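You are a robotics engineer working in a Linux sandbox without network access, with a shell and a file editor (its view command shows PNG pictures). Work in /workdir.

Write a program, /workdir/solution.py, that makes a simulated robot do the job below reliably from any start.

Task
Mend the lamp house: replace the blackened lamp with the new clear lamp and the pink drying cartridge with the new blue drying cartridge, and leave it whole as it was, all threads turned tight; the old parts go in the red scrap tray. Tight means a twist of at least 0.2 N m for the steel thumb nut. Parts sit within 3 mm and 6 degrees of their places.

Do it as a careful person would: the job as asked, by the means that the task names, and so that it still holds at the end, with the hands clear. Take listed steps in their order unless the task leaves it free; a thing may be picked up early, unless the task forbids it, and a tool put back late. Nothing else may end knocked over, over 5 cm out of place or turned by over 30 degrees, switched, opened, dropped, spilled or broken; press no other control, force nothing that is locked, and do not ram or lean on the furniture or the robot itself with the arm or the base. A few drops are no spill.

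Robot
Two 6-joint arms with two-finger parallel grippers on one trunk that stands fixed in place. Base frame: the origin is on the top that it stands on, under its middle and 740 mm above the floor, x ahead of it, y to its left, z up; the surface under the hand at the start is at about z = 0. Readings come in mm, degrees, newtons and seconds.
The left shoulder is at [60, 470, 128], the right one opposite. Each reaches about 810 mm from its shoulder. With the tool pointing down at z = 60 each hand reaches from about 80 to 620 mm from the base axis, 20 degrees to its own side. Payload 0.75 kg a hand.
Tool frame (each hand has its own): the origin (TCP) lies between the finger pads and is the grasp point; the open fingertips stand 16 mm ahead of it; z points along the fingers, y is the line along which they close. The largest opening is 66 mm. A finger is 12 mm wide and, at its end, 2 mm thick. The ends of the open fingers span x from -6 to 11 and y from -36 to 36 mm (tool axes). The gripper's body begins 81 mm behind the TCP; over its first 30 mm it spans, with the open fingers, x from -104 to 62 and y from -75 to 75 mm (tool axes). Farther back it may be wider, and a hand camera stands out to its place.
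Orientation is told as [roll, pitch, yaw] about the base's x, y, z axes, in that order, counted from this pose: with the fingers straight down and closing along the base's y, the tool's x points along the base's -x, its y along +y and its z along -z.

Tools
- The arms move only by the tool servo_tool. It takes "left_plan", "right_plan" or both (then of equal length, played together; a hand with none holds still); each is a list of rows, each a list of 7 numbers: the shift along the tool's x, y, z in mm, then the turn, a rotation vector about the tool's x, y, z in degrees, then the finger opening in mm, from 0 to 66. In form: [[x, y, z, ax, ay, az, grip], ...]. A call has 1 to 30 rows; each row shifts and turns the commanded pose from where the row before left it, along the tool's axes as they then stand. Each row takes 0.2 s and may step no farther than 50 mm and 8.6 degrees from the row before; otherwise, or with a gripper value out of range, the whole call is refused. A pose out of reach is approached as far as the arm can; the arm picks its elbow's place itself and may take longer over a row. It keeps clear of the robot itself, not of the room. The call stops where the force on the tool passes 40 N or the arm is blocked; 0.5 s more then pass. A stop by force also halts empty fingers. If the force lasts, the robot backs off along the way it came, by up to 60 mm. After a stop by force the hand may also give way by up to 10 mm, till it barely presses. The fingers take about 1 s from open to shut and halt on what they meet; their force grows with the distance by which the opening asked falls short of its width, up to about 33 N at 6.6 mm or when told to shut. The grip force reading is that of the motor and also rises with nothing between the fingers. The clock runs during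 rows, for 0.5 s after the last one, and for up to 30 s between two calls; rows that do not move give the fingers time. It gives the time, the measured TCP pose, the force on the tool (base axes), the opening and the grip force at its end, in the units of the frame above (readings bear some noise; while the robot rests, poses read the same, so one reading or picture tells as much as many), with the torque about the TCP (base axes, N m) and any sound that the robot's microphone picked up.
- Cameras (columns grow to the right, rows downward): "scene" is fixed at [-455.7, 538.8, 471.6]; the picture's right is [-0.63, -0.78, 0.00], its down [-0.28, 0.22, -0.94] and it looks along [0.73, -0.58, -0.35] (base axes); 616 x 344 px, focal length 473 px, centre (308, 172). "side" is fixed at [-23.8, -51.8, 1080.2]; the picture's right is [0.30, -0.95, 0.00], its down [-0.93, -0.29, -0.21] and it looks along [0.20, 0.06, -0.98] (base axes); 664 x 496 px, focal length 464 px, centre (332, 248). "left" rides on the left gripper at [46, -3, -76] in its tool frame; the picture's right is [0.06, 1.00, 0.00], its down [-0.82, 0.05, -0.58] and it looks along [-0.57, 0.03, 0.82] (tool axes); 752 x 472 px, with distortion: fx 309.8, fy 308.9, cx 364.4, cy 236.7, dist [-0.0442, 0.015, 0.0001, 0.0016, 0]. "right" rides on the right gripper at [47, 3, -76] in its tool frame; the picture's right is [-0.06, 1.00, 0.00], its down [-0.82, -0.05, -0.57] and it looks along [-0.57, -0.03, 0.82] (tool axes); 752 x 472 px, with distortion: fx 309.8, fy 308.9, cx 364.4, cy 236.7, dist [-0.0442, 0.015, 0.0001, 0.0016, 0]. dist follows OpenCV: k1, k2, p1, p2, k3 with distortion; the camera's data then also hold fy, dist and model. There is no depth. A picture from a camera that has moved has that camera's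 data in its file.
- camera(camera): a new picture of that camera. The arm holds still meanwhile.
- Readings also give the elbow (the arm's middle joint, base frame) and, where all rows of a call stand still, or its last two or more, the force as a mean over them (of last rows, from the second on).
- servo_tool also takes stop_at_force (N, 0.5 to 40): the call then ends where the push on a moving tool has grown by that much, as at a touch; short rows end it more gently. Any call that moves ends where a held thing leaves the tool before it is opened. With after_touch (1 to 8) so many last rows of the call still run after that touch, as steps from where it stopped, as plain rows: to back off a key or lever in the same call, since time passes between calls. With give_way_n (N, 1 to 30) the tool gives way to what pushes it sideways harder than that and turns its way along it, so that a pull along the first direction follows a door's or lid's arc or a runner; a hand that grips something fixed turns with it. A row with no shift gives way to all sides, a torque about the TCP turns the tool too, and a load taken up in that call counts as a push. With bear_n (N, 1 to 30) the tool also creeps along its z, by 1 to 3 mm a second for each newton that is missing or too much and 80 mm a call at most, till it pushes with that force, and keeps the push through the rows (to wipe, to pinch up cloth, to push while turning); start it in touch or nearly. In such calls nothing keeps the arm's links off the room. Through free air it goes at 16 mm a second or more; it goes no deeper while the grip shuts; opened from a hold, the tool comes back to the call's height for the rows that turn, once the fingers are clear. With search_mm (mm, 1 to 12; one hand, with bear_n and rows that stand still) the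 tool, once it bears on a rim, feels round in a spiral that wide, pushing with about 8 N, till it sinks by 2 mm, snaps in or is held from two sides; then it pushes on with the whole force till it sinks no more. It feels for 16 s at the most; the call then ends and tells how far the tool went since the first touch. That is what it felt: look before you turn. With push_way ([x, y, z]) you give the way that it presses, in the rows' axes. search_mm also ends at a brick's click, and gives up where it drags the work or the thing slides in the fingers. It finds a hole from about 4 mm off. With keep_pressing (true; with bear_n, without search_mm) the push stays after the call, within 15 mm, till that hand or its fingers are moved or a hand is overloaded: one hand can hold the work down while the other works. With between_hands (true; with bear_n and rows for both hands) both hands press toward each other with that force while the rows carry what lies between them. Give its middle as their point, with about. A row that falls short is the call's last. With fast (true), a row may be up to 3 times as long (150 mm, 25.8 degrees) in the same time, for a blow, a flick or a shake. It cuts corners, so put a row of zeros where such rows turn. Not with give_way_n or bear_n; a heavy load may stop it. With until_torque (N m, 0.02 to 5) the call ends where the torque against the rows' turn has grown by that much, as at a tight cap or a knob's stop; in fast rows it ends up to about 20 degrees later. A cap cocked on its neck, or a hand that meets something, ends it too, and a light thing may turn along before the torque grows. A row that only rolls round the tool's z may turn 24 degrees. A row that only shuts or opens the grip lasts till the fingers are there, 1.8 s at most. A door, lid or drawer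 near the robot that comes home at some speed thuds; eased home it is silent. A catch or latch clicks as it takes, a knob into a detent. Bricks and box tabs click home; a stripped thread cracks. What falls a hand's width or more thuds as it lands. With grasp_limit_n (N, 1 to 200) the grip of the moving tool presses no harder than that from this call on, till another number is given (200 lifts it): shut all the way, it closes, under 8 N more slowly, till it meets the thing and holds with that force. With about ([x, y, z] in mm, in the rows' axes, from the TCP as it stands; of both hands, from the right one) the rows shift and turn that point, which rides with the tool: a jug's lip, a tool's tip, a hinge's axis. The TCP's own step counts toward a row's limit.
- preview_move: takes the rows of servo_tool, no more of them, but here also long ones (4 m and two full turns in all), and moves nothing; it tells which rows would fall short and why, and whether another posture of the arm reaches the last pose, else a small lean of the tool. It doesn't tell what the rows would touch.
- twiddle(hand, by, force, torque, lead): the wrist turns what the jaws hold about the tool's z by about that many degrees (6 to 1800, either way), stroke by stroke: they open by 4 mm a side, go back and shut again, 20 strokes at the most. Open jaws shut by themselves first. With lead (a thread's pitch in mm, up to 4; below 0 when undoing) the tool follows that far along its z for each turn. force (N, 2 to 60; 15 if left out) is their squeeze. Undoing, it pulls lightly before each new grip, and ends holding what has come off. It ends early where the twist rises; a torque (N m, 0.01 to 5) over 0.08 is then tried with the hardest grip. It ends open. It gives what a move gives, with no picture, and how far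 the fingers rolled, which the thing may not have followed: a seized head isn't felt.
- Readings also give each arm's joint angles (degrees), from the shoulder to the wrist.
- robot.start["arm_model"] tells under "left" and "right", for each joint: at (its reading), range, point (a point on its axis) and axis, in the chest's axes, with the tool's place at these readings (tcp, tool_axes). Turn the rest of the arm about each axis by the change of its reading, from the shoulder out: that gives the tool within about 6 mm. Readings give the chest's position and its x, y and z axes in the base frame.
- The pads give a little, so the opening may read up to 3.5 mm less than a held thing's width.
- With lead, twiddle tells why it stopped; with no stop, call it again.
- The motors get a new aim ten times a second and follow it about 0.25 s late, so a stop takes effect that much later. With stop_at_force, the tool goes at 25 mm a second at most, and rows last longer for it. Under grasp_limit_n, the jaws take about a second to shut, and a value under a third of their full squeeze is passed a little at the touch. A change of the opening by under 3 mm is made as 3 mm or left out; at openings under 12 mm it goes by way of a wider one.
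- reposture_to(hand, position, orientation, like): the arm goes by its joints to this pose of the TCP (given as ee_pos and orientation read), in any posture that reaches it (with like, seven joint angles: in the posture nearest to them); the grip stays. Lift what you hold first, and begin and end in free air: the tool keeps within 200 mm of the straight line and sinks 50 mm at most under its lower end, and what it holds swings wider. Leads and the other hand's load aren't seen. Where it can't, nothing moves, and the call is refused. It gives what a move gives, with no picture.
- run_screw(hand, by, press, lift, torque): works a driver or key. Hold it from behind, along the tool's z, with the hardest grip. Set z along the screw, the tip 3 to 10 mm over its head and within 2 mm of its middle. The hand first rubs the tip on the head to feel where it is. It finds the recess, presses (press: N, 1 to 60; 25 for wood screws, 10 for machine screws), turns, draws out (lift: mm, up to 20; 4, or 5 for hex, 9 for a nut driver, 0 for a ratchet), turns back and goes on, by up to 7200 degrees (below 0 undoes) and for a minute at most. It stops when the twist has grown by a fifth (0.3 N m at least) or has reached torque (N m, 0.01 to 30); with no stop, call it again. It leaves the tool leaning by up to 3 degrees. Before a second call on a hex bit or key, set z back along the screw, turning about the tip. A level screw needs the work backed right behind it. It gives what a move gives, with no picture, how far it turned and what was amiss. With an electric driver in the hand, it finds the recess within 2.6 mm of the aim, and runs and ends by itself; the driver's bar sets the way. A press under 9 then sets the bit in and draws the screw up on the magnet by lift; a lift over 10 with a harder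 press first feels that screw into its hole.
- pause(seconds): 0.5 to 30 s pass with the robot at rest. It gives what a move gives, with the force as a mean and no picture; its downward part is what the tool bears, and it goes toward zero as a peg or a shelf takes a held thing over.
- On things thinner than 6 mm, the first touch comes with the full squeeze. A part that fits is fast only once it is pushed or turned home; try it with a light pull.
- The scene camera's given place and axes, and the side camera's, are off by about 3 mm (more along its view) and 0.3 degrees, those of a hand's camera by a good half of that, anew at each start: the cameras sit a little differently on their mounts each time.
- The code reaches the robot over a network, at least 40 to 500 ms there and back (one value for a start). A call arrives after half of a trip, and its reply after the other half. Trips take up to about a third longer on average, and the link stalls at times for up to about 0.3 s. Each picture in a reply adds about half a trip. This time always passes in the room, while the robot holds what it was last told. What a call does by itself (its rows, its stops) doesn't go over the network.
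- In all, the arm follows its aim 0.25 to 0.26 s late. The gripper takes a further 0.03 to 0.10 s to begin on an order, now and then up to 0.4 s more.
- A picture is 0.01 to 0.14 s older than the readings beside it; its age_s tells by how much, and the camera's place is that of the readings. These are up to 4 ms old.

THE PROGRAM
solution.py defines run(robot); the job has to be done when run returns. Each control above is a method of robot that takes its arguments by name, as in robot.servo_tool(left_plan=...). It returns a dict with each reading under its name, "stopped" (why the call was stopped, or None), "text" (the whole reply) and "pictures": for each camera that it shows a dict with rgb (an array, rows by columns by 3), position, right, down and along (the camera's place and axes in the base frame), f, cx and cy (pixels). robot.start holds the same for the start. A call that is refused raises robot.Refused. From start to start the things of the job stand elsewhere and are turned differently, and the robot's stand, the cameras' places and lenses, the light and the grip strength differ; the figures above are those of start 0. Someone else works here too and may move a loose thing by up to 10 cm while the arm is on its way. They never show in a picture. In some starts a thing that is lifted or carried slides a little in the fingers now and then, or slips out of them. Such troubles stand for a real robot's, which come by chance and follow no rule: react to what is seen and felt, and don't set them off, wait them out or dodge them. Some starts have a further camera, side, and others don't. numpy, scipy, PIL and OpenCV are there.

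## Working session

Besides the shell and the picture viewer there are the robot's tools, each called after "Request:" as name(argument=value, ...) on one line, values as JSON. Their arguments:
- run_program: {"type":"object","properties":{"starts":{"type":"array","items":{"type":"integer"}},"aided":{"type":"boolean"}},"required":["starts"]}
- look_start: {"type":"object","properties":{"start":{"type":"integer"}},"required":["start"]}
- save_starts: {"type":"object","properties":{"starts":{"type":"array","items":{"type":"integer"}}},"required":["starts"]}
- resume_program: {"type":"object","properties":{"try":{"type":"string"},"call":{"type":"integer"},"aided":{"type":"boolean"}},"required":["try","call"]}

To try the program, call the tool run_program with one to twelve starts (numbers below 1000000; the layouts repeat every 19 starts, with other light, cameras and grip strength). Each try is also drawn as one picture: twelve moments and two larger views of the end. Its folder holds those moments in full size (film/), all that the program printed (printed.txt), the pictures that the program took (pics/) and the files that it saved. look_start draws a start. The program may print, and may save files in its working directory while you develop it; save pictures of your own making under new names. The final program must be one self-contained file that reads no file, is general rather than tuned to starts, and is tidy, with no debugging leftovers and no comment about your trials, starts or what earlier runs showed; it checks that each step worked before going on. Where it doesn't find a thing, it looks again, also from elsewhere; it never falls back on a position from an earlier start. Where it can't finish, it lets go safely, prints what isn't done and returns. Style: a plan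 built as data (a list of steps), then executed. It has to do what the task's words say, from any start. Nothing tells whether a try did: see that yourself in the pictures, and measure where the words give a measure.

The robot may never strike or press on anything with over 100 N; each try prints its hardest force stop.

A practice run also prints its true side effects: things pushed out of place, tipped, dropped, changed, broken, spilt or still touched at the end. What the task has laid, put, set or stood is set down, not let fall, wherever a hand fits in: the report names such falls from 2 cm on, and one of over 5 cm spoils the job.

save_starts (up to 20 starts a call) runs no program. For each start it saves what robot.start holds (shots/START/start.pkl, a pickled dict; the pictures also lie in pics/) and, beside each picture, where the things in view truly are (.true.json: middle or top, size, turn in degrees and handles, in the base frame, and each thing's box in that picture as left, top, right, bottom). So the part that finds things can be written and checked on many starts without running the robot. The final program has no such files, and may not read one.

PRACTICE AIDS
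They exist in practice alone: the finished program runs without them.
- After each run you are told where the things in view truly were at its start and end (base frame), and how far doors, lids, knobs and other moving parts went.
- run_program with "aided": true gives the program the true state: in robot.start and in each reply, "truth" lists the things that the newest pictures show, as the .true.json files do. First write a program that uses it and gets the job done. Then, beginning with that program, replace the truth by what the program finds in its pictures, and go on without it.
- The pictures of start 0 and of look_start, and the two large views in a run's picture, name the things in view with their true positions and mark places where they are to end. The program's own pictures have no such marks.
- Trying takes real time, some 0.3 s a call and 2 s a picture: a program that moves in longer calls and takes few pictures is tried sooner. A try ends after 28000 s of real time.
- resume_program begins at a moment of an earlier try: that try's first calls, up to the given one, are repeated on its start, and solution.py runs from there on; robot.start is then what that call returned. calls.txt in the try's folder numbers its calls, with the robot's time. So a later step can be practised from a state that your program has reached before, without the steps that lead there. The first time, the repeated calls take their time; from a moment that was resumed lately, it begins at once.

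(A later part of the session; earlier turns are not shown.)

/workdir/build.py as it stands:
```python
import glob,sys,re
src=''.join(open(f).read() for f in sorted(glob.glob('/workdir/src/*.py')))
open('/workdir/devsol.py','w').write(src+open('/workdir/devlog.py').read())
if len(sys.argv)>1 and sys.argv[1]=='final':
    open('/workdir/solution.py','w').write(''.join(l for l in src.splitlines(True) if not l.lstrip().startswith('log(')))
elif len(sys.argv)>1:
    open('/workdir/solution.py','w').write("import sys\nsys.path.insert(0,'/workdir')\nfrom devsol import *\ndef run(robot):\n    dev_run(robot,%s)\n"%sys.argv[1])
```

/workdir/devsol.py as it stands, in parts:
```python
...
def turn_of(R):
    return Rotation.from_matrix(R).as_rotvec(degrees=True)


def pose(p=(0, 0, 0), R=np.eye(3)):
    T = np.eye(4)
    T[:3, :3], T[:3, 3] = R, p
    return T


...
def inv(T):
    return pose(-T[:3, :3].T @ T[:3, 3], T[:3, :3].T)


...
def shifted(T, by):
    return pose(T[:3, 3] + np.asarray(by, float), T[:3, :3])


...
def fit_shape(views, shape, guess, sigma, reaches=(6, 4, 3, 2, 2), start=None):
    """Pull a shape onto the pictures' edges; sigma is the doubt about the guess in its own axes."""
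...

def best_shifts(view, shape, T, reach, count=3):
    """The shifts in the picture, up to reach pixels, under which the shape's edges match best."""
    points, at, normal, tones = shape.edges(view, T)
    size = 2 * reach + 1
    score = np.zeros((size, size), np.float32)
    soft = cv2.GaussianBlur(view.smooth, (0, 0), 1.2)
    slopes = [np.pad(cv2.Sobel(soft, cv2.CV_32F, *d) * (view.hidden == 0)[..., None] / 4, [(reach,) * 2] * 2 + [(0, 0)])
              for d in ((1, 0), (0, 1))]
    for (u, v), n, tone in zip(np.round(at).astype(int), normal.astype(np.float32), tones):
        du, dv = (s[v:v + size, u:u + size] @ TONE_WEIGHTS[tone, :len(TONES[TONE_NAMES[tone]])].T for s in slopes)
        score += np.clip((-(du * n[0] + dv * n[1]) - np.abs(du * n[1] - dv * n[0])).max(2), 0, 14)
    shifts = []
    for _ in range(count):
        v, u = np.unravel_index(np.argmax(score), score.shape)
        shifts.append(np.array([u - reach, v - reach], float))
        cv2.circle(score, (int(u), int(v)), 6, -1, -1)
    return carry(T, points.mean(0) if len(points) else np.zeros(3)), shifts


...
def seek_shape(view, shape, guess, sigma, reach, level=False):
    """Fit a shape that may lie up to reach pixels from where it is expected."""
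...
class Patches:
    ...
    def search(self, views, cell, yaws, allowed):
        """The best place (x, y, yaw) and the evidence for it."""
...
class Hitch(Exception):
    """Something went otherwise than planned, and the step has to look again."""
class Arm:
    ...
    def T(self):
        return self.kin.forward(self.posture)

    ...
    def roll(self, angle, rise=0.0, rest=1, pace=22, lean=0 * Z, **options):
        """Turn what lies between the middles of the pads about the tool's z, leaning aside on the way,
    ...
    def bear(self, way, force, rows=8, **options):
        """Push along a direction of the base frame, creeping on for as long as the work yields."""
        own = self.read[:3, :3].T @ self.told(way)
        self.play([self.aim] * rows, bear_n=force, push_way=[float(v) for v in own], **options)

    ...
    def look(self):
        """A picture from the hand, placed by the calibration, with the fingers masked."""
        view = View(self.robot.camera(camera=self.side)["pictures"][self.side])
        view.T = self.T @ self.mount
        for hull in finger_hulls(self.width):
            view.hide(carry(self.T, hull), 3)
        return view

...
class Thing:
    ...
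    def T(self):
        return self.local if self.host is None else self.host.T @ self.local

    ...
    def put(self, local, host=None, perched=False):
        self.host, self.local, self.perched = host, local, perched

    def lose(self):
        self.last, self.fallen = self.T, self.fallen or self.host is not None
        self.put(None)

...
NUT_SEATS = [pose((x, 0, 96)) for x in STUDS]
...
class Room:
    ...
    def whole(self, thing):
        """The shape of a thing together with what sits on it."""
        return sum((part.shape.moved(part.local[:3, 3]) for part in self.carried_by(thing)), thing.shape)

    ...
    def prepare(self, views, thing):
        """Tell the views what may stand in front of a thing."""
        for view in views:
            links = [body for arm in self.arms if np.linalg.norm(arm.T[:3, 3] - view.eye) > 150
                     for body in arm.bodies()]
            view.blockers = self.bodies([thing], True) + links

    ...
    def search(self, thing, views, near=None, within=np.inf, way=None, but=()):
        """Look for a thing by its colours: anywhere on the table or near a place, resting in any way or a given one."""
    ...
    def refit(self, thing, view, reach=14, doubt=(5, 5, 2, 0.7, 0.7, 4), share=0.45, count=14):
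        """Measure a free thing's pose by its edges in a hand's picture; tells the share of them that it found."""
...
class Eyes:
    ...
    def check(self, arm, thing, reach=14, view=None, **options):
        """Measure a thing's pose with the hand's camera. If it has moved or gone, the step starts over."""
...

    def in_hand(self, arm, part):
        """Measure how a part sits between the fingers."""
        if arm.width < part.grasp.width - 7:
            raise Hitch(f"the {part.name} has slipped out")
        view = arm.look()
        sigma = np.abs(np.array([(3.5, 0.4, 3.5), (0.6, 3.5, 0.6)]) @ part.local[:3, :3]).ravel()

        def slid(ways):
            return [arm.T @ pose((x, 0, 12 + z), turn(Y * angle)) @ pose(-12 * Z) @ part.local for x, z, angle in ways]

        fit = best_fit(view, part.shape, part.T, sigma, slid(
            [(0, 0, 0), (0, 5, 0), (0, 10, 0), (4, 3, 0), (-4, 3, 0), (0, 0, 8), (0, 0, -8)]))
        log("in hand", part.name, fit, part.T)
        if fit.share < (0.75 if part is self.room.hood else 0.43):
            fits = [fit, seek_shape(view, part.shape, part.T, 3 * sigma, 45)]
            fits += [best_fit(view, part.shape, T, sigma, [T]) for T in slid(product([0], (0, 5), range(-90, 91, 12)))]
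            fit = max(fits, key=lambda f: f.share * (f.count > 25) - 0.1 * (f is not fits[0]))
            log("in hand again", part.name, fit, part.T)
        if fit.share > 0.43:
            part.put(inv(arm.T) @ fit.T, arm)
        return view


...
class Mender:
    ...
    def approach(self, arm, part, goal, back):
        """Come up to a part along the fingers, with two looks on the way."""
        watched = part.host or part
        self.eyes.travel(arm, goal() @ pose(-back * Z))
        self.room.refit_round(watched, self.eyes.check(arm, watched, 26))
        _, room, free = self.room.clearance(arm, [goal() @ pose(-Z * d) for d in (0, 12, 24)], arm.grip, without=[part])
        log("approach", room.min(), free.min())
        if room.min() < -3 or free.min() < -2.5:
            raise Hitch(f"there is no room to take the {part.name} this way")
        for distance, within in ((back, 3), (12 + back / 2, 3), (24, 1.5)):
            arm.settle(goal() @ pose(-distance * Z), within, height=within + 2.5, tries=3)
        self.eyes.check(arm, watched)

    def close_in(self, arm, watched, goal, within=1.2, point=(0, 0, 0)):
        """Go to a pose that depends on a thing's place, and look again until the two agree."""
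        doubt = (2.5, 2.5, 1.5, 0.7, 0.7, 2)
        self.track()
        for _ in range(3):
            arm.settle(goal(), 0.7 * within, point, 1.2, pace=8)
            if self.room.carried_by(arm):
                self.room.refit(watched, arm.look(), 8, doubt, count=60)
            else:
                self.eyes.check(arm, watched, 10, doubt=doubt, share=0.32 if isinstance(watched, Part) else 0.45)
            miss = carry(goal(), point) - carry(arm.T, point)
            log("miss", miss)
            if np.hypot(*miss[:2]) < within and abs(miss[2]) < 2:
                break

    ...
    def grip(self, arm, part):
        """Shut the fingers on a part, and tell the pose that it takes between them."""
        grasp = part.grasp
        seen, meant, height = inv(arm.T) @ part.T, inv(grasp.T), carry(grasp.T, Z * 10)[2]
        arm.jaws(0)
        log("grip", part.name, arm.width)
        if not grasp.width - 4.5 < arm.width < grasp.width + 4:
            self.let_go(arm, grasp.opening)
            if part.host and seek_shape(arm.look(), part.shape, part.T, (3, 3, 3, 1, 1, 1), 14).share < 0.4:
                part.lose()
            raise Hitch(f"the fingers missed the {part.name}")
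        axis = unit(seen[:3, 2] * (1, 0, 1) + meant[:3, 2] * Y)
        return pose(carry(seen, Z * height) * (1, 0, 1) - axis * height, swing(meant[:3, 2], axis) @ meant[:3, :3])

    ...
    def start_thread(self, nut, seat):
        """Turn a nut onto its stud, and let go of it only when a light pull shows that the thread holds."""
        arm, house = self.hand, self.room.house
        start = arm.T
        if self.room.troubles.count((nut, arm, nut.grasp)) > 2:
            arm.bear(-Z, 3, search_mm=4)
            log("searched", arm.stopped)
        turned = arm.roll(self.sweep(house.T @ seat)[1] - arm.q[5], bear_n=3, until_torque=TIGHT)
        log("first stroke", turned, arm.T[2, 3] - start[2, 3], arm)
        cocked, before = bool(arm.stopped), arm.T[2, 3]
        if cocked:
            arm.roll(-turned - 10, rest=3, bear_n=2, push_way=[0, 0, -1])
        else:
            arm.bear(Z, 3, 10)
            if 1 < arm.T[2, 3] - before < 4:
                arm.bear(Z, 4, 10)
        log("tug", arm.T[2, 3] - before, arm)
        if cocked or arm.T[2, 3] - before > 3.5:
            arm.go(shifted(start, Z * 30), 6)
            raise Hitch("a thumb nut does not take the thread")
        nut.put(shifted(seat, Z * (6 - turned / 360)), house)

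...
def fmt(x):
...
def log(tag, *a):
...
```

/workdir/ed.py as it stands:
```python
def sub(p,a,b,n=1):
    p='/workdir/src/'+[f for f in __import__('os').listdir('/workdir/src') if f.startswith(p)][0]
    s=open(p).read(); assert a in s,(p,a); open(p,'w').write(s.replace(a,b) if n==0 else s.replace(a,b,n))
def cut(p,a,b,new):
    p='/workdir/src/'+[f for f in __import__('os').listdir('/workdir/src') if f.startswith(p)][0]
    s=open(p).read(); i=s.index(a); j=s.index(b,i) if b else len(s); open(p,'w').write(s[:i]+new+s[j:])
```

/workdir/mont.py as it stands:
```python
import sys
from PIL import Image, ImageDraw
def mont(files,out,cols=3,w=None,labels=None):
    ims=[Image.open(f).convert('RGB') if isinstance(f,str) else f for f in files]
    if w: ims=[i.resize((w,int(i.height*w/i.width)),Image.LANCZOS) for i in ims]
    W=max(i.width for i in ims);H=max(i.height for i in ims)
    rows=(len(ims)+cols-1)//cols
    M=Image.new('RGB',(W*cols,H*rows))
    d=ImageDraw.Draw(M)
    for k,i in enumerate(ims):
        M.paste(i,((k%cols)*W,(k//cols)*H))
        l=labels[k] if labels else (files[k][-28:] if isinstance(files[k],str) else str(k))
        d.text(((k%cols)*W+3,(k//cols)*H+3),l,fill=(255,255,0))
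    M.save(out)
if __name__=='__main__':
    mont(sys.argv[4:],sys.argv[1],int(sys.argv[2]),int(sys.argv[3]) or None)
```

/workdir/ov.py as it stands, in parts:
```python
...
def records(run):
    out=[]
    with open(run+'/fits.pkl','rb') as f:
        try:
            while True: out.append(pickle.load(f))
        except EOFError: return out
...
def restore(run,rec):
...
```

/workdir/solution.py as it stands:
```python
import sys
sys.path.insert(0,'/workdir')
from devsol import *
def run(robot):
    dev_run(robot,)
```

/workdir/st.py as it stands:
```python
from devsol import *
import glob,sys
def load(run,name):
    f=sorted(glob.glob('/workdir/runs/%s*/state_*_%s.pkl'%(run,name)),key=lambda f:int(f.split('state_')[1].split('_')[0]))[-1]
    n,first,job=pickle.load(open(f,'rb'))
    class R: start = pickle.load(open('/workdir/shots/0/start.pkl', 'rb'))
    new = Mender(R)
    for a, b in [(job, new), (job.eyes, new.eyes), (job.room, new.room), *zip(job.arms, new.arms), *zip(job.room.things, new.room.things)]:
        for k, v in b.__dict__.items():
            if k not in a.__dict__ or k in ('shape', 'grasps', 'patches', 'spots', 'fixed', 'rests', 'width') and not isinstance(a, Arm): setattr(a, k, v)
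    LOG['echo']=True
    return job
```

```bash
cd /workdir; awk '/STEP 14/,/STEP 16/' runs/075_start159/log.txt | grep -v "search\|refit tray\|refit holder" | cut -c1-200 | head -110
```

```text
[591|634] STEP 14 put on and tighten a thumb nut cpu 124 wall 1042
[593|636] plan thumb nut right g0 c0.0->[   9. -213.   96.]H 1.04
[596|639] refit thumb nut fit 0.78/120 [ 0.3  0.3 -0.1] [ 0.  -0.1  0. ] @[ 149.7 -241.1   -0.1] T:err[-0.3  2.9 -0.6] tilt 0.1/0
[596|639] refit thumb nut fit 0.00/0 [0. 0. 0.] [0. 0. 0.] @[  90.8 -301.5    0. ] T:err[-0.2  2.5 -0.5] tilt 0.0/0
[596|639] approach 31.05 16.79
[600|643] refit thumb nut fit 0.81/124 [-0.1 -0.1  0.2] [ 0.1 -0.1 -0. ] @[ 149.8 -241.2    0.2] T:err[-0.2  2.8 -0.3] tilt 0.2/0
[603|646] refit thumb nut fit 0.93/142 [0.3 0.  0.2] [ 0.1 -0.  -0. ] @[ 149.8 -241.     0.2] T:err[-0.2  3.  -0.3] tilt 0.1/0
[603|646] miss [-0.3  0.2  0.1]
[604|646] grip thumb nut 24.40
[606|649] in hand thumb nut fit 0.98/98 [ 0.4 -0.1  0.1] [ 0. -1.  0.] @[ 148.1 -243.4   45.1] T:err[ 0.2  2.5 -0.4] tilt 1.0/0
[610|653] in hand thumb nut fit 0.87/86 [-0.1  0.1  0.2] [-0.  -0.2  0. ] @[  10.4 -212.4  132.1] T:err[-0.7  2.6 -0.4] tilt 0.4/1
[610|653] refit lamp house fit 0.90/140 [ 0.7 -0.3 -0.3] [-0.6 -0.1 -0.1] @[  24.9 -167.1   -0.3]
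[614|657] in hand thumb nut fit 0.82/82 [ 0.3  0.  -0.2] [-0.  -0.6  0. ] @[   8.7 -213.5  124.8] T:err[-0.4  2.6  0.3] tilt 0.9/1
[614|657] refit lamp house fit 0.89/131 [-0.2  0.3  0. ] [-0.4 -0.1 -0. ] @[  24.5 -167.1    0. ]
[620|663] refit lamp house fit 0.89/91 [-0.4 -0.4  0.2] [-0.5 -0.1  0. ] @[  24.8 -167.6    0.2]
[620|663] miss [ 0.4 -1.1 -0.1]
[626|669] refit lamp house fit 0.92/89 [1.7 0.2 0.2] [-0.5 -0.   0. ] @[  25.1 -165.9    0.2]
[626|669] miss [-0.3  1.6 -0.3]
[628|671] refit lamp house fit 0.92/91 [ 0.6 -0.3  0.3] [-0.6 -0.1 -0. ] @[  25.5 -165.4    0.3]
[628|671] miss [0.3 0.1 1. ]
[628|671] mark mount
[629|671] work 2 11.45 p[   8.8 -214.4  127.4] w24.4 F[-0.4  0.6  7.2] M[-0.09, 0.02, -0.05] 
[630|671] work 2 11.34 p[   8.8 -214.3  127.3] w24.4 F[ 0.8 -2.3 13.8] M[-0.25, -0.02, 0.0] 
[631|671] first stroke 328.67 -2.07 p[  10.3 -215.7  125.2] w24.4 F[1.6 1.1 3.2] M[-0.24, 0.11, 0.03] 
[632|671] tug 4.71 p[  10.7 -218.5  129.9] w24.4 F[ 0.5  0.  -4.3] M[0.09, 0.01, 0.03] 
[632|671] HITCH a pose is out of the right arm's reach
[635|679] plan thumb nut right g0 c0.0->[  10. -211.   96.]H 3.02
[636|680] in hand thumb nut fit 0.79/78 [0.6 0.  0.6] [-0.   0.4 -0. ] @[  10.1 -216.8  108. ] T:err[-0.1  3.4  0.5] tilt 2.0/1
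[640|684] in hand thumb nut fit 0.86/86 [ 0.7 -0.  -1.1] [-0.   0.4 -0. ] @[   9.8 -212.1  130.5] T:err[-0.3  2.8 -0. ] tilt 0.6/1
[640|684] refit lamp house fit 0.93/146 [-2.4  0.5  0.2] [0.3 0.2 0.6] @[  24.3 -167.6    0.2]
[642|686] in hand thumb nut fit 0.85/85 [-0.4  0.   0.5] [-0.1  0.2 -0. ] @[   9.8 -213.   126.4] T:err[-0.1  2.9 -0.1] tilt 0.6/2
[642|686] refit lamp house fit 0.95/144 [-0.3 -0.   0.2] [ 0.2  0.3 -0. ] @[  24.3 -167.9    0.2]
[646|690] refit lamp house fit 0.90/87 [1.7 0.2 0.4] [ 0.3  0.4 -0. ] @[  24.6 -166.2    0.4]
[646|690] miss [0.7 1.4 0.1]
[648|692] refit lamp house fit 0.85/87 [-1.8  0.2  0.3] [ 0.3 -0.1  0.1] @[  24.  -167.8    0.3]
[648|692] miss [-1.1 -2.3  0. ]
[653|697] refit lamp house fit 0.86/84 [ 2.3 -0.4  0.2] [ 0.3  0.3 -0.1] @[  25.  -165.7    0.2]
[653|697] miss [ 0.7  2.9 -0. ]
[653|697] mark mount
[654|697] work 2 12.08 p[  11.3 -214.4  128.3] w24.4 F[ 0.1 -5.  -1.4] M[-0.01, 0.0, -0.1] 
[655|697] work 2 11.10 p[  10.5 -213.8  127.3] w24.4 F[ 0.8 -4.3 10.1] M[-0.25, 0.06, 0.06] 
[656|697] first stroke 330.77 -3.69 p[   9.  -213.4  123.6] w24.1 F[-1.7 -0.7  4.4] M[-0.2, -0.04, 0.1] 
[657|697] tug 0.00 p[   9.1 -213.4  123.6] w24.1 F[-3.1  4.7 -5.9] M[-0.05, -0.09, 0.12] 
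[663|707] refit lamp house fit 0.80/185 [-2.8 -0.2  0.5] [-0.2 -0.1 -0.8] @[  24.4 -168.5    0.5]
[663|707] miss [-2.8 -3.2 -0.5]
[665|709] refit lamp house fit 0.70/171 [-0.2 -0.   0.5] [-0.2  0.1 -0. ] @[  24.3 -168.7    0.5]
[665|709] miss [-0.2 -0.4  0.9]
[666|709] grip thumb nut 24.40
[667|709] stroke 329.36 0.92 p[  10.4 -216.5  122.9] w24.4 F[-0.1  6.6  0.1] M[-0.2, 0.22, 0.11] 
[677|722] refit lamp house fit 0.74/181 [-0.1 -0.1  0.4] [-0.1  0.1 -0. ] @[  24.4 -168.9    0.4]
[677|722] miss [ 0.6 -0.3  0. ]
[678|722] grip thumb nut 24.40
[679|722] stroke 328.64 1.83 p[  10.9 -216.5  122.6] w24.4 F[-1.4  7.3 -2.1] M[-0.21, 0.13, 0.05] 
[684|729] refit lamp house fit 0.75/183 [0.1 0.1 0.4] [-0.1  0.1 -0. ] @[  24.3 -168.8    0.4]
[684|729] miss [ 0.   0.4 -0.7]
[685|729] grip thumb nut 24.40
[686|729] stroke 329.24 2.75 p[  11.  -217.4  122. ] w24.4 F[0.2 3.9 3.4] M[-0.21, 0.21, 0.08] 
[693|738] refit lamp house fit 0.71/172 [-0.1  0.3  0.2] [-0.1  0.2  0.1] @[  24.  -168.9    0.2]
[693|738] miss [-0.8  0.2 -1. ]
[694|738] grip thumb nut 24.80
[695|738] stroke 328.85 3.66 p[  11.  -217.2  121. ] w24.4 F[-0.6  0.2  2.4] M[-0.36, 0.12, 0.07] 
[701|746] refit lamp house fit 0.74/180 [-0.2 -0.4  0.4] [-0.1  0.2 -0.1] @[  24.3 -169.1    0.4]
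[701|746] miss [0.1 0.7 0.8]
[702|746] grip thumb nut 24.40
[703|746] stroke 328.93 4.57 p[  11.  -217.2  118.1] w24.4 F[0.1 0.1 5. ] M[-0.35, 0.16, 0.1] 
[709|755] refit lamp house fit 0.71/173 [0.2 0.4 0.4] [-0.1  0.2 -0. ] @[  24.  -168.8    0.4]
[709|755] miss [0.  0.1 0.1]
[710|755] grip thumb nut 24.40
[712|755] stroke 328.53 5.49 p[  11.4 -217.7  119.5] w24.4 F[-0.5  5.4 -3. ] M[-0.03, -0.11, 0.3] 
[717|763] refit lamp house fit 0.68/167 [-0.3 -0.5  0.2] [-0.1  0.   0.3] @[  24.4 -169.2    0.2]
[717|763] miss [ 0.1 -0.3 -0.5]
[718|763] grip thumb nut 24.40
[719|763] !  stopped in row 3 (right hand): the torque grew by the amount asked
[719|763] stroke 6.68 6.40 p[   9.2 -217.2  119.8] w24.4 F[-1.   0.3  0.2] M[0.09, 0.11, -0.52] 
[724|770] refit lamp house fit 0.75/174 [ 0.3 -0.1  0.3] [ 0. -0. -0.] @[  24.6 -168.9    0.3]
[724|770] miss [0.8 0.  0.2]
[725|770] grip thumb nut 24.40
[726|770] !  stopped in row 3 (right hand): the torque grew by the amount asked
[726|770] stroke 5.45 6.42 p[   8.7 -218.6  118.7] w24.4 F[-0.3 -0.6 -0.4] M[0.07, 0.14, -0.28] 
[729|770] STEP 15 put on and tighten a thumb nut cpu 133 wall 1324
[731|777] plan thumb nut right g0 c0.0->[  39. -123.   96.]H 1.06
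[734|780] refit thumb nut fit 0.83/128 [ 0.1 -0.  -0.3] [-0.  -0.1  0. ] @[  90.9 -301.4   -0.3] T:err[-0.1  2.6 -0.8] tilt 0.1/0
[734|780] refit lamp house fit 0.58/59 [0.5 0.7 0.4] [ 0.  -0.   0.9] @[  24.1 -168.3    0.4]
[734|780] approach 20.14 16.61
[738|784] refit thumb nut fit 0.85/130 [-0.1 -0.1 -0.3] [-0.  -0.1  0. ] @[  91.  -301.5   -0.3] T:err[-0.   2.4 -0.8] tilt 0.1/0
[741|787] refit thumb nut fit 0.88/135 [ 0.4  0.  -0.2] [ 0.  -0.2  0. ] @[  90.9 -301.2   -0.2] T:err[-0.   2.8 -0.7] tilt 0.2/0
[741|787] miss [-0.3  0.5 -0.3]
[742|787] grip thumb nut 24.40
[744|790] in hand thumb nut fit 0.95/95 [ 0.2 -0.1  0.2] [-0.  -0.7 -0. ] @[  90.9 -304.1   43.2] T:err[-0.1  2.7 -0.3] tilt 1.1/1
[747|793] in hand thumb nut fit 0.93/93 [-0.3 -0.   0.3] [ 0.   1.1 -0. ] @[  37.9 -120.8  133.5] T:err[-0.2  3.  -0. ] tilt 1.5/1
[747|793] refit lamp house fit 0.85/361 [-0.4  0.2  0.3] [-0.2  0.1  0.6] @[  24.3 -169.2    0.3]
[749|795] in hand thumb nut fit 0.89/89 [ 0.2 -0.  -0.2] [ 0.1 -0.3  0. ] @[  36.7 -123.   125.9] T:err[-0.3  2.1  0.4] tilt 0.5/1
[749|795] refit lamp house fit 0.83/358 [ 0.2 -0.2  0.3] [-0.2  0.   0. ] @[  24.5 -169.2    0.3]
[754|800] refit lamp house fit 0.81/339 [-0.2  0.3  0.4] [-0.1  0.1 -0.1] @[  24.2 -169.2    0.4]
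[754|800] miss [ 0.2 -0.2  0.8]
[754|800] mark mount
[755|800] work 2 10.37 p[  37.9 -126.8  126.7] w24.4 F[0.4 3.5 1.7] M[-0.07, 0.05, -0.01] 
[756|800] work 2 9.27 p[  38.1 -126.9  125.6] w24.4 F[-0.3 -2.4  9.3] M[-0.1, -0.01, -0.05] 
[757|800] work 2 9.27 p[  38.1 -126.9  125.6] w24.4 F[ 0.3 -2.1 12.5] M[-0.15, 0.05, 0.0] 
[758|800] first stroke 330.01 -1.04 p[  39.9 -126.7  124.5] w24.4 F[0.  0.4 3.3] M[-0.09, 0.2, 0.09] 
[759|800] tug 0.00 p[  39.9 -126.6  124.5] w24.4 F[ 0.   0.1 -7.5] M[0.28, 0.01, 0.09] 
[765|811] refit lamp house fit 0.82/491 [ 0.4 -0.4  0.4] [-0.1 -0.1  0. ] @[  24.6 -169.     0.4]
[765|811] miss [-0.3 -0.2 -0.5]
[766|811] grip thumb nut 24.40
[767|811] stroke 329.33 0.92 p[  39.8 -126.   124.4] w24.4 F[0.7 4.1 1.6] M[-0.12, 0.01, 0.09] 
[772|819] refit lamp house fit 0.80/477 [ 0.2 -0.1  0.3] [-0.1 -0.1  0.1] @[  24.8 -168.9    0.3]
[772|819] miss [-0.5  0.9  0.4]
[773|819] grip thumb nut 24.40
[774|819] stroke 328.96 1.83 p[  40.1 -126.8  122.8] w24.4 F[-1.   4.4  2.6] M[-0.26, 0.06, 0.09] 
[778|825] refit lamp house fit 0.80/460 [-0.2 -0.1  0.4] [-0.1 -0.1 -0.1] @[  24.9 -169.1    0.4]
```

```bash
cd /workdir && S=1.2 python3 ov.py 075_start159 686 690 692 697; for f in runs/0[56-7]*_start*/log.txt; do grep -A2 "first stroke" $f | grep -v "^--" | awk -v f=$f '/first stroke/{fs=$4" "$5} / tug /{t=$3; getline; print t, fs, ($0~/HITCH/?"HITCH":"ok"), f}'; done | sort -n > v/tugs.txt; wc -l v/tugs.txt; awk '{b=int($1*2+10)/2-5; c[b" "$4]++} END{for(k in c) print k, c[k]}' v/tugs.txt | sort -n; awk '$1>1' v/tugs.txt
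```

```text
130 v/tugs.txt
-0.5 ok 23
0 ok 101
4.5 HITCH 2
5.5 HITCH 1
6 HITCH 1
7.5 HITCH 1
8 HITCH 1
4.71 328.67 -2.07 HITCH runs/075_start159/log.txt
4.98 328.92 0.06 HITCH runs/062_start119/log.txt
5.75 328.97 -0.94 HITCH runs/055_start81/log.txt
6.25 329.08 -2.51 HITCH runs/055_start79/log.txt
7.74 328.85 -1.53 HITCH runs/062_start110/log.txt
8.07 329.02 -2.23 HITCH runs/056_start73/log.txt
```

View /workdir/v/a.png

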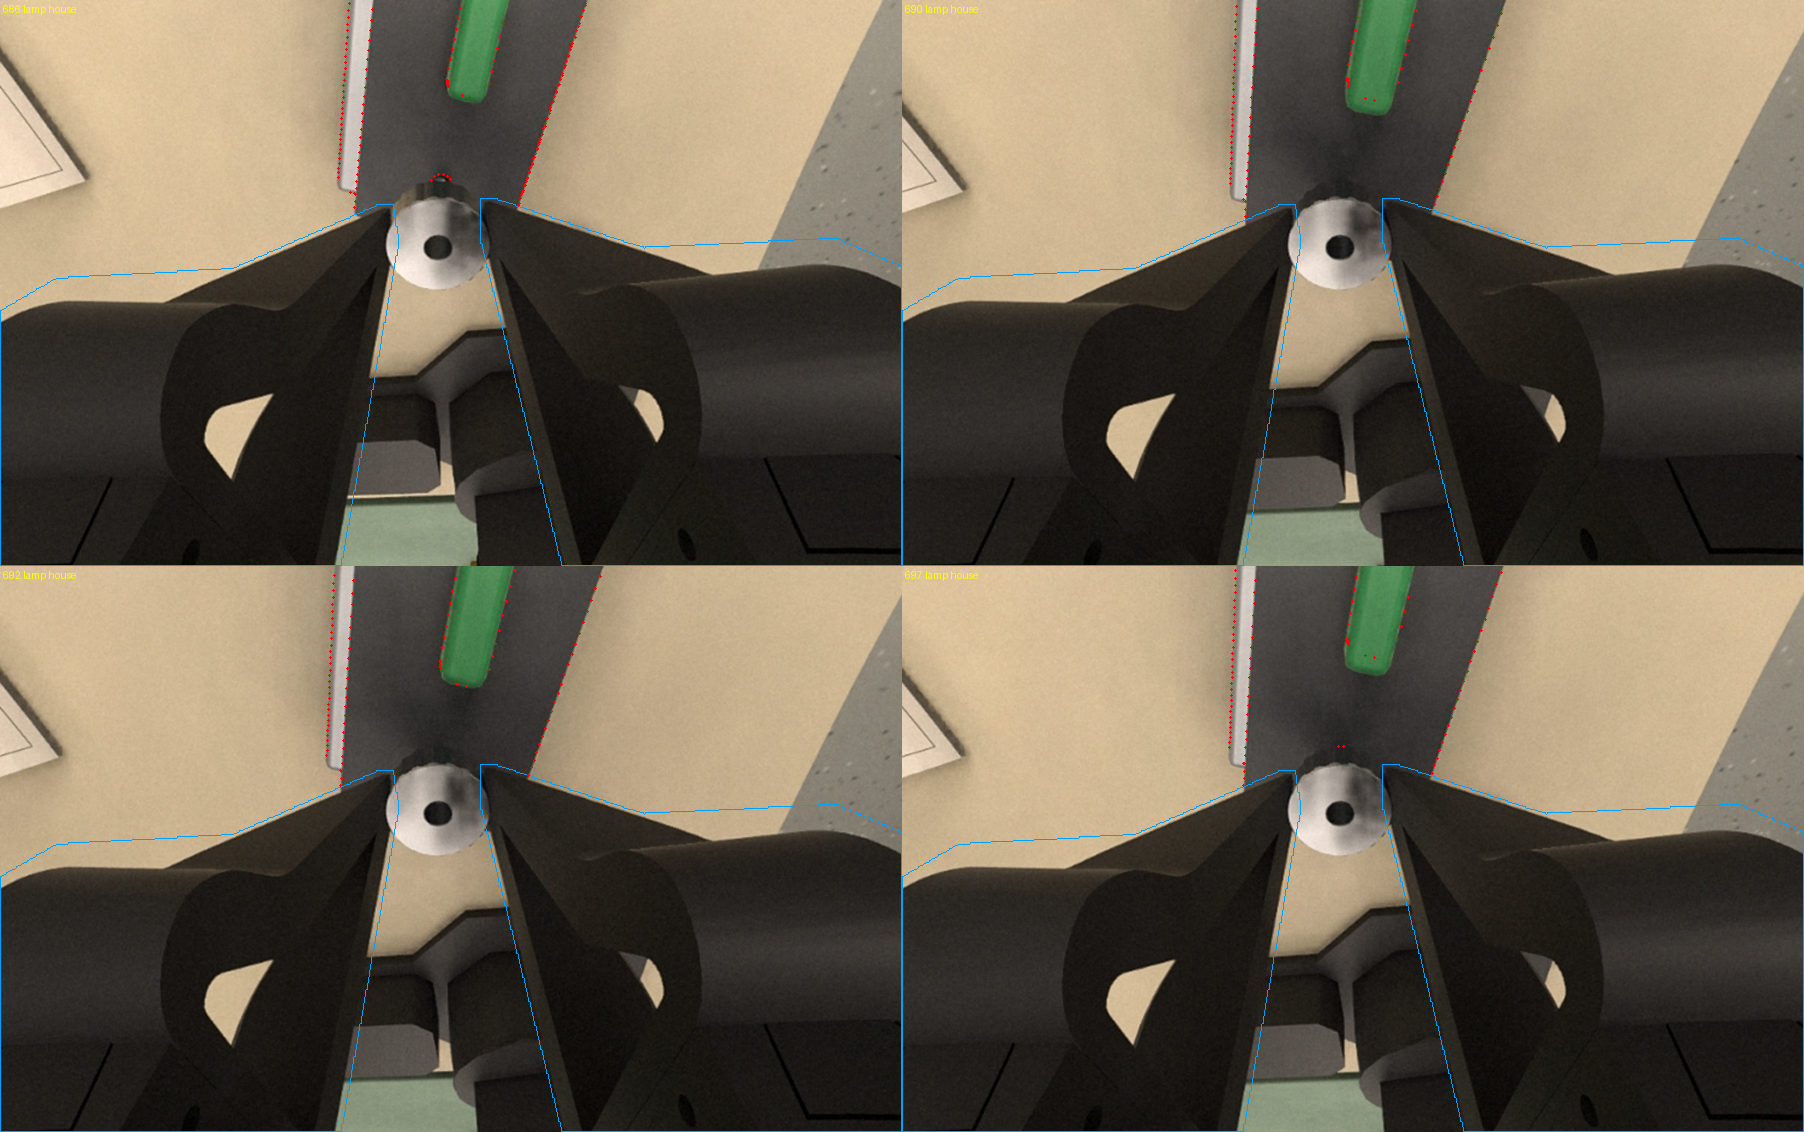

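```bash
cd /workdir && cat > t29.py <<'E'
from ov import *
run='runs/075_start159'; recs=records(run)
for p in (663,669,671,690,692,697):
    rec=[r for r in recs if int(r['pic'])==p][-1]
    job,arm,view,thing=restore(run,rec); job.room.prepare([view],thing)
    sh=job.room.whole(thing); g=rec['guess']; sig=(2.5,2.5,1.5,.7,.7,2)
    for dx in (0,-1.5,1.5):
        f=fit_shape([view],sh,g,sig,(9,7,5,4,3,2,2),g@pose((dx,0,0))); D=inv(g)@f.T
        print(p,dx,fmt(f),D[:3,3],turn_of(D[:3,:3]),f.T[:3,3],np.sqrt(np.diag(f.doubt)).round(2).tolist()[:3])
E
python3 t29.py
```

```text
663 0 fit 0.89/91 [-0.3 -0.4  0.2] [-0.5 -0.1  0. ] [  24.8 -167.6    0.2] [0.92, 0.21, 0.3]
663 -1.5 fit 0.89/91 [-0.4 -0.4  0.2] [-0.5 -0.1  0. ] [  24.8 -167.6    0.2] [0.91, 0.21, 0.3]
663 1.5 fit 0.91/87 [ 3.3 -0.5  0.1] [-0.6  0.2 -0. ] [  26.  -164.1    0.1] [1.01, 0.21, 0.33]
669 0 fit 0.87/86 [0.2 0.2 0.2] [-0.5 -0.1  0.1] [  24.6 -167.4    0.2] [0.99, 0.21, 0.31]
669 -1.5 fit 0.87/86 [0.2 0.2 0.2] [-0.5 -0.1  0.1] [  24.6 -167.4    0.2] [0.99, 0.21, 0.31]
669 1.5 fit 0.87/86 [0.2 0.2 0.2] [-0.5 -0.1  0.1] [  24.6 -167.4    0.2] [0.99, 0.21, 0.31]
671 0 fit 0.92/91 [ 0.6 -0.3  0.3] [-0.6 -0.1 -0. ] [  25.5 -165.4    0.3] [1.04, 0.21, 0.31]
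671 -1.5 fit 0.87/89 [-1.4 -0.3  0.3] [-0.6 -0.1 -0.1] [  25.  -167.3    0.3] [0.92, 0.2, 0.3]
671 1.5 fit 0.93/88 [ 3.  -0.3  0.2] [-0.6  0.2 -0.1] [  26.3 -163.1    0.2] [0.93, 0.22, 0.33]
690 0 fit 0.84/83 [-0.   0.1  0.4] [ 0.3  0.3 -0. ] [  24.1 -167.8    0.4] [0.71, 0.23, 0.29]
690 -1.5 fit 0.84/83 [-0.   0.1  0.4] [ 0.3  0.3 -0. ] [  24.1 -167.8    0.4] [0.7, 0.23, 0.29]
690 1.5 fit 0.85/83 [1.1 0.2 0.4] [0.3 0.3 0. ] [  24.4 -166.7    0.4] [1.06, 0.23, 0.32]
692 0 fit 0.85/87 [-1.8  0.2  0.3] [ 0.3 -0.1  0.1] [  24.  -167.8    0.3] [0.67, 0.22, 0.29]
692 -1.5 fit 0.86/88 [-1.8  0.2  0.3] [ 0.3 -0.1  0.1] [  24.  -167.9    0.3] [0.67, 0.22, 0.3]
692 1.5 fit 0.87/85 [1.4 0.1 0.2] [0.3 0.3 0. ] [  24.9 -164.9    0.2] [1.04, 0.23, 0.32]
697 0 fit 0.83/82 [ 0.  -0.4  0.2] [ 0.3  0.3 -0.1] [  24.3 -167.9    0.2] [0.77, 0.25, 0.3]
697 -1.5 fit 0.84/83 [-0.1 -0.3  0.2] [ 0.3  0.2 -0.1] [  24.2 -168.     0.2] [0.69, 0.25, 0.3]
697 1.5 fit 0.84/83 [-0.  -0.3  0.2] [ 0.3  0.2 -0.1] [  24.3 -168.     0.2] [0.69, 0.25, 0.3]
```

```bash
cd /workdir && python3 - <<'E'
from ed import *
sub('b_','def best_shifts(view, shape, T, reach, count=3):','def best_shifts(view, shape, T, reach):')
sub('b_','    for _ in range(count):\n        v, u','    for _ in range(min(3, reach)):\n        v, u')
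sub('g_','self.room.refit(watched, arm.look(), 8, doubt, count=60)','self.room.refit(watched, arm.look(), 0, doubt, count=60)')
cut('g_','        cocked, before = bool(arm.stopped), arm.T[2, 3]','        nut.put(shifted(seat, Z * (6','''        cocked, before = bool(arm.stopped), arm.T[2, 3]
        if not cocked:
            arm.bear(Z, 4, 10)
        log("tug", arm.T[2, 3] - before, arm)
        if cocked or arm.T[2, 3] - before > 0.9:
            if arm.T[2, 3] - before < 4:
                arm.roll(-turned - 10, rest=5, bear_n=3, push_way=[0, 0, -1])
            arm.go(pose(np.r_[arm.T[:2, 3], start[2, 3] + 25], arm.T[:3, :3]), 6, free=False)
            raise Hitch("a thumb nut does not take the thread")
''')
E
grep -n "ee_pos\|servo\|camera" runs/074_start169/calls.txt | sed -n '120,135p' | tr '\n' ';'; ls runs/075_start169/state*step[56]*; grep -n "plan thumb" runs/075_start169/log.txt | head -3; grep -m1 -n "grip thumb" -B2 runs/075_start169/log.txt; grep -m1 "stroke" runs/075_start169/log.txt; cat runs/074_start169/pics/168_left.json | head -c 600
```

```text
120:120 280.1 s servo_tool;121:121 281.2 s servo_tool;122:122 281.3 s camera;123:123 283.3 s servo_tool;124:124 288.5 s servo_tool;125:125 290.1 s servo_tool;126:126 293.9 s servo_tool;127:127 295.1 s servo_tool;128:128 296.5 s servo_tool;129:129 297.6 s servo_tool;130:130 298.9 s servo_tool;131:131 298.9 s camera;132:132 300.9 s servo_tool;133:133 306.1 s servo_tool;134:134 307.7 s servo_tool;135:135 311.5 s servo_tool;runs/075_start169/state_153_step6.pkl
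runs/075_start169/state_70_step5.pkl
72:[72|091] plan thumb nut left g0 c0.0->[ 30. 210.   0.] 3.40
118:[155|184] plan thumb nut left g0 c0.0->[ 30. 120.   0.] 3.95
344:[549|593] plan thumb nut left g0 c0.0->[156. 105.  96.]H 1.04
77-[84|104] refit lamp house fit 0.82/313 [-0.   0.1  0.3] [ 0.2 -0.1  0. ] @[148.8  53.3   0.3]
78-[84|104] miss [ 0.1  0.3 -0.3]
79:[85|104] grip thumb nut 24.80
[86|104] stroke -329.32 0.88 p[140.3   8.6 120. ] w24.8 F[ 1.1 -7.7  4.5] M[0.17, 0.18, -0.13] 
{"position": [167.0, -25.3, 201.5], "right": [-0.8693, -0.4941, 0.0138], "down": [-0.3901, 0.7028, 0.5949], "along": [-0.3035, 0.5117, -0.8037], "f": 309.8, "cx": 364.4, "cy": 236.7, "fy": 308.9, "dist": [-0.0442, 0.015, 0.0001, 0.0016, 0], "model": "radial", "age_s": 0.033}
```

```bash
cd /workdir && python3 - <<'E'
from ed import *
sub('g_','arm.T[:3, :3]), 6, free=False)\n            raise Hitch("a thumb nut does not take','arm.T[:3, :3]), 6)\n            raise Hitch("a thumb nut does not take')
E
python3 build.py; cat > t30.py <<'E'
from ov import *
import re
out=[];ab=[]
for run in sorted(glob.glob('runs/06[28]_start*'))[::2]:
    L=open(run+'/log.txt').read().split('\n'); recs=records(run); step=0
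    for i,l in enumerate(L):
        m=re.search(r'STEP (\d+)',l); step=int(m.group(1)) if m else step
        if step in (5,6) and ' approach ' in l and 'refit lamp house' in L[i+1]:
            p=int(L[i+1].split('|')[1].split(']')[0]); rec=[r for r in recs if int(r['pic'])==p][-1]
            job,arm,view,thing=restore(run,rec); thing.put(rec['fit'])
            nut=min(job.room.nuts,key=lambda n:np.linalg.norm(n.middle-arm.T[:3,3]))
            job.room.prepare([view],nut); f=seek_shape(view,nut.shape,nut.T,(3,3,3,1,1,1),14); out.append(round(f.share,2))
    step=0
    for i,l in enumerate(L):
        m=re.search(r'STEP (\d+)',l); step=int(m.group(1)) if m else step
        if step==13 and 'refit lamp house' in l: last=l
        if m and step==14:
            p=int(last.split('|')[1].split(']')[0]); rec=[r for r in recs if int(r['pic'])==p][-1]
            job,arm,view,thing=restore(run,rec); thing.put(rec['fit'])
            for nut,seat in zip(job.room.nuts,NUT_SEATS):
                nut.put(shifted(seat,5*Z),thing); job.room.prepare([view],nut); f=seek_shape(view,nut.shape,nut.T,(3,3,3,1,1,1),14); ab.append((round(f.share,2),f.count))
print(sorted(out)); print(sorted(ab))
E
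python3 t30.py
```

```text
[0.74, 0.78, 0.78, 0.8, 0.8, 0.8, 0.8, 0.8, 0.81, 0.81, 0.82, 0.85, 0.86, 0.86, 0.86, 0.86, 0.86, 0.88, 0.88, 0.88, 0.9, 0.9, 0.93, 0.93]
[(0.07, 5), (0.08, 4), (0.08, 4), (0.1, 7), (0.11, 6), (0.11, 6), (0.11, 7), (0.11, 7), (0.12, 6), (0.12, 9), (0.13, 8), (0.17, 24), (0.18, 29), (0.2, 25), (0.23, 29), (0.24, 28), (0.24, 29), (0.25, 27), (0.25, 28), (0.25, 29), (0.25, 31), (0.28, 30)]
```

```bash
cd /workdir && python3 - <<'E'
from ed import *
sub('f_','''    def in_hand(self, arm, part):''','''    def lose_if_gone(self, part, view):
        self.room.prepare([view], part)
        if seek_shape(view, part.shape, part.T, (3, 3, 3, 1, 1, 1), 14).share < 0.4:
            part.lose()
            raise Hitch(f"the {part.name} is no longer on the lamp house")

    def in_hand(self, arm, part):''')
sub('g_','''            if part.host and seek_shape(arm.look(), part.shape, part.T, (3, 3, 3, 1, 1, 1), 14).share < 0.4:
                part.lose()
''','''            if part.host:
                self.eyes.lose_if_gone(part, arm.look())
''')
sub('g_','''        self.eyes.check(arm, watched)

    def close_in''','''        view = self.eyes.check(arm, watched)
        if part.host and part in self.room.nuts:
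            self.eyes.lose_if_gone(part, view)

    def close_in''')
E
sed -n '136,152p' runs/074_start169/calls.txt | tr '\n' ';'; grep -n "in hand thumb\|STEP" runs/075_start169/log.txt | head -9 | cut -c1-120; python3 - <<'E'
import sys; sys.path.insert(0,'/workdir')
from st import *
m=load('075_start169','step5'); print([n.middle for n in m.room.nuts])
E
```

```text
136 312.7 s servo_tool;137 314.1 s servo_tool;138 315.3 s servo_tool;139 316.5 s servo_tool;140 316.6 s camera;141 318.5 s servo_tool;142 323.7 s servo_tool;143 325.4 s servo_tool;144 326.8 s servo_tool;145 328.4 s servo_tool;146 329.4 s camera;147 329.5 s camera;148 340.9 s servo_tool;149 341.0 s camera;150 354.2 s servo_tool;151 355.2 s servo_tool;152 358.6 s servo_tool;1:[0|] STEP 0 raise the hands cpu 0 wall 0
2:[6|008] STEP 1 find the things cpu 0 wall 6
46:[37|048] STEP 2 calibrate the left arm cpu 47 wall 94
58:[54|070] STEP 3 calibrate the right arm cpu 52 wall 130
70:[70|089] STEP 4 bring the lamp house within reach cpu 55 wall 154
71:[70|089] STEP 5 take off a thumb nut cpu 55 wall 154
109:[140|168] in hand thumb nut fit 0.95/95 [-0.4  0.1  0.1] [ 0.   0.2 -0. ] @[137.8   6.8 142.7] T:err[ 1.8 -0.4  0.2]
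110:[143|171] in hand thumb nut fit 0.99/99 [ 0.2  0.  -0.2] [-0.1 -0.7 -0. ] @[ 30.4 208.2  45.3] T:err[ 3.4  1.4 -0.2]
117:[153|182] STEP 6 take off a thumb nut cpu 63 wall 318
[array([139.8,   6.1, 104.5]), array([157.8, 100.4, 104.5])]
```

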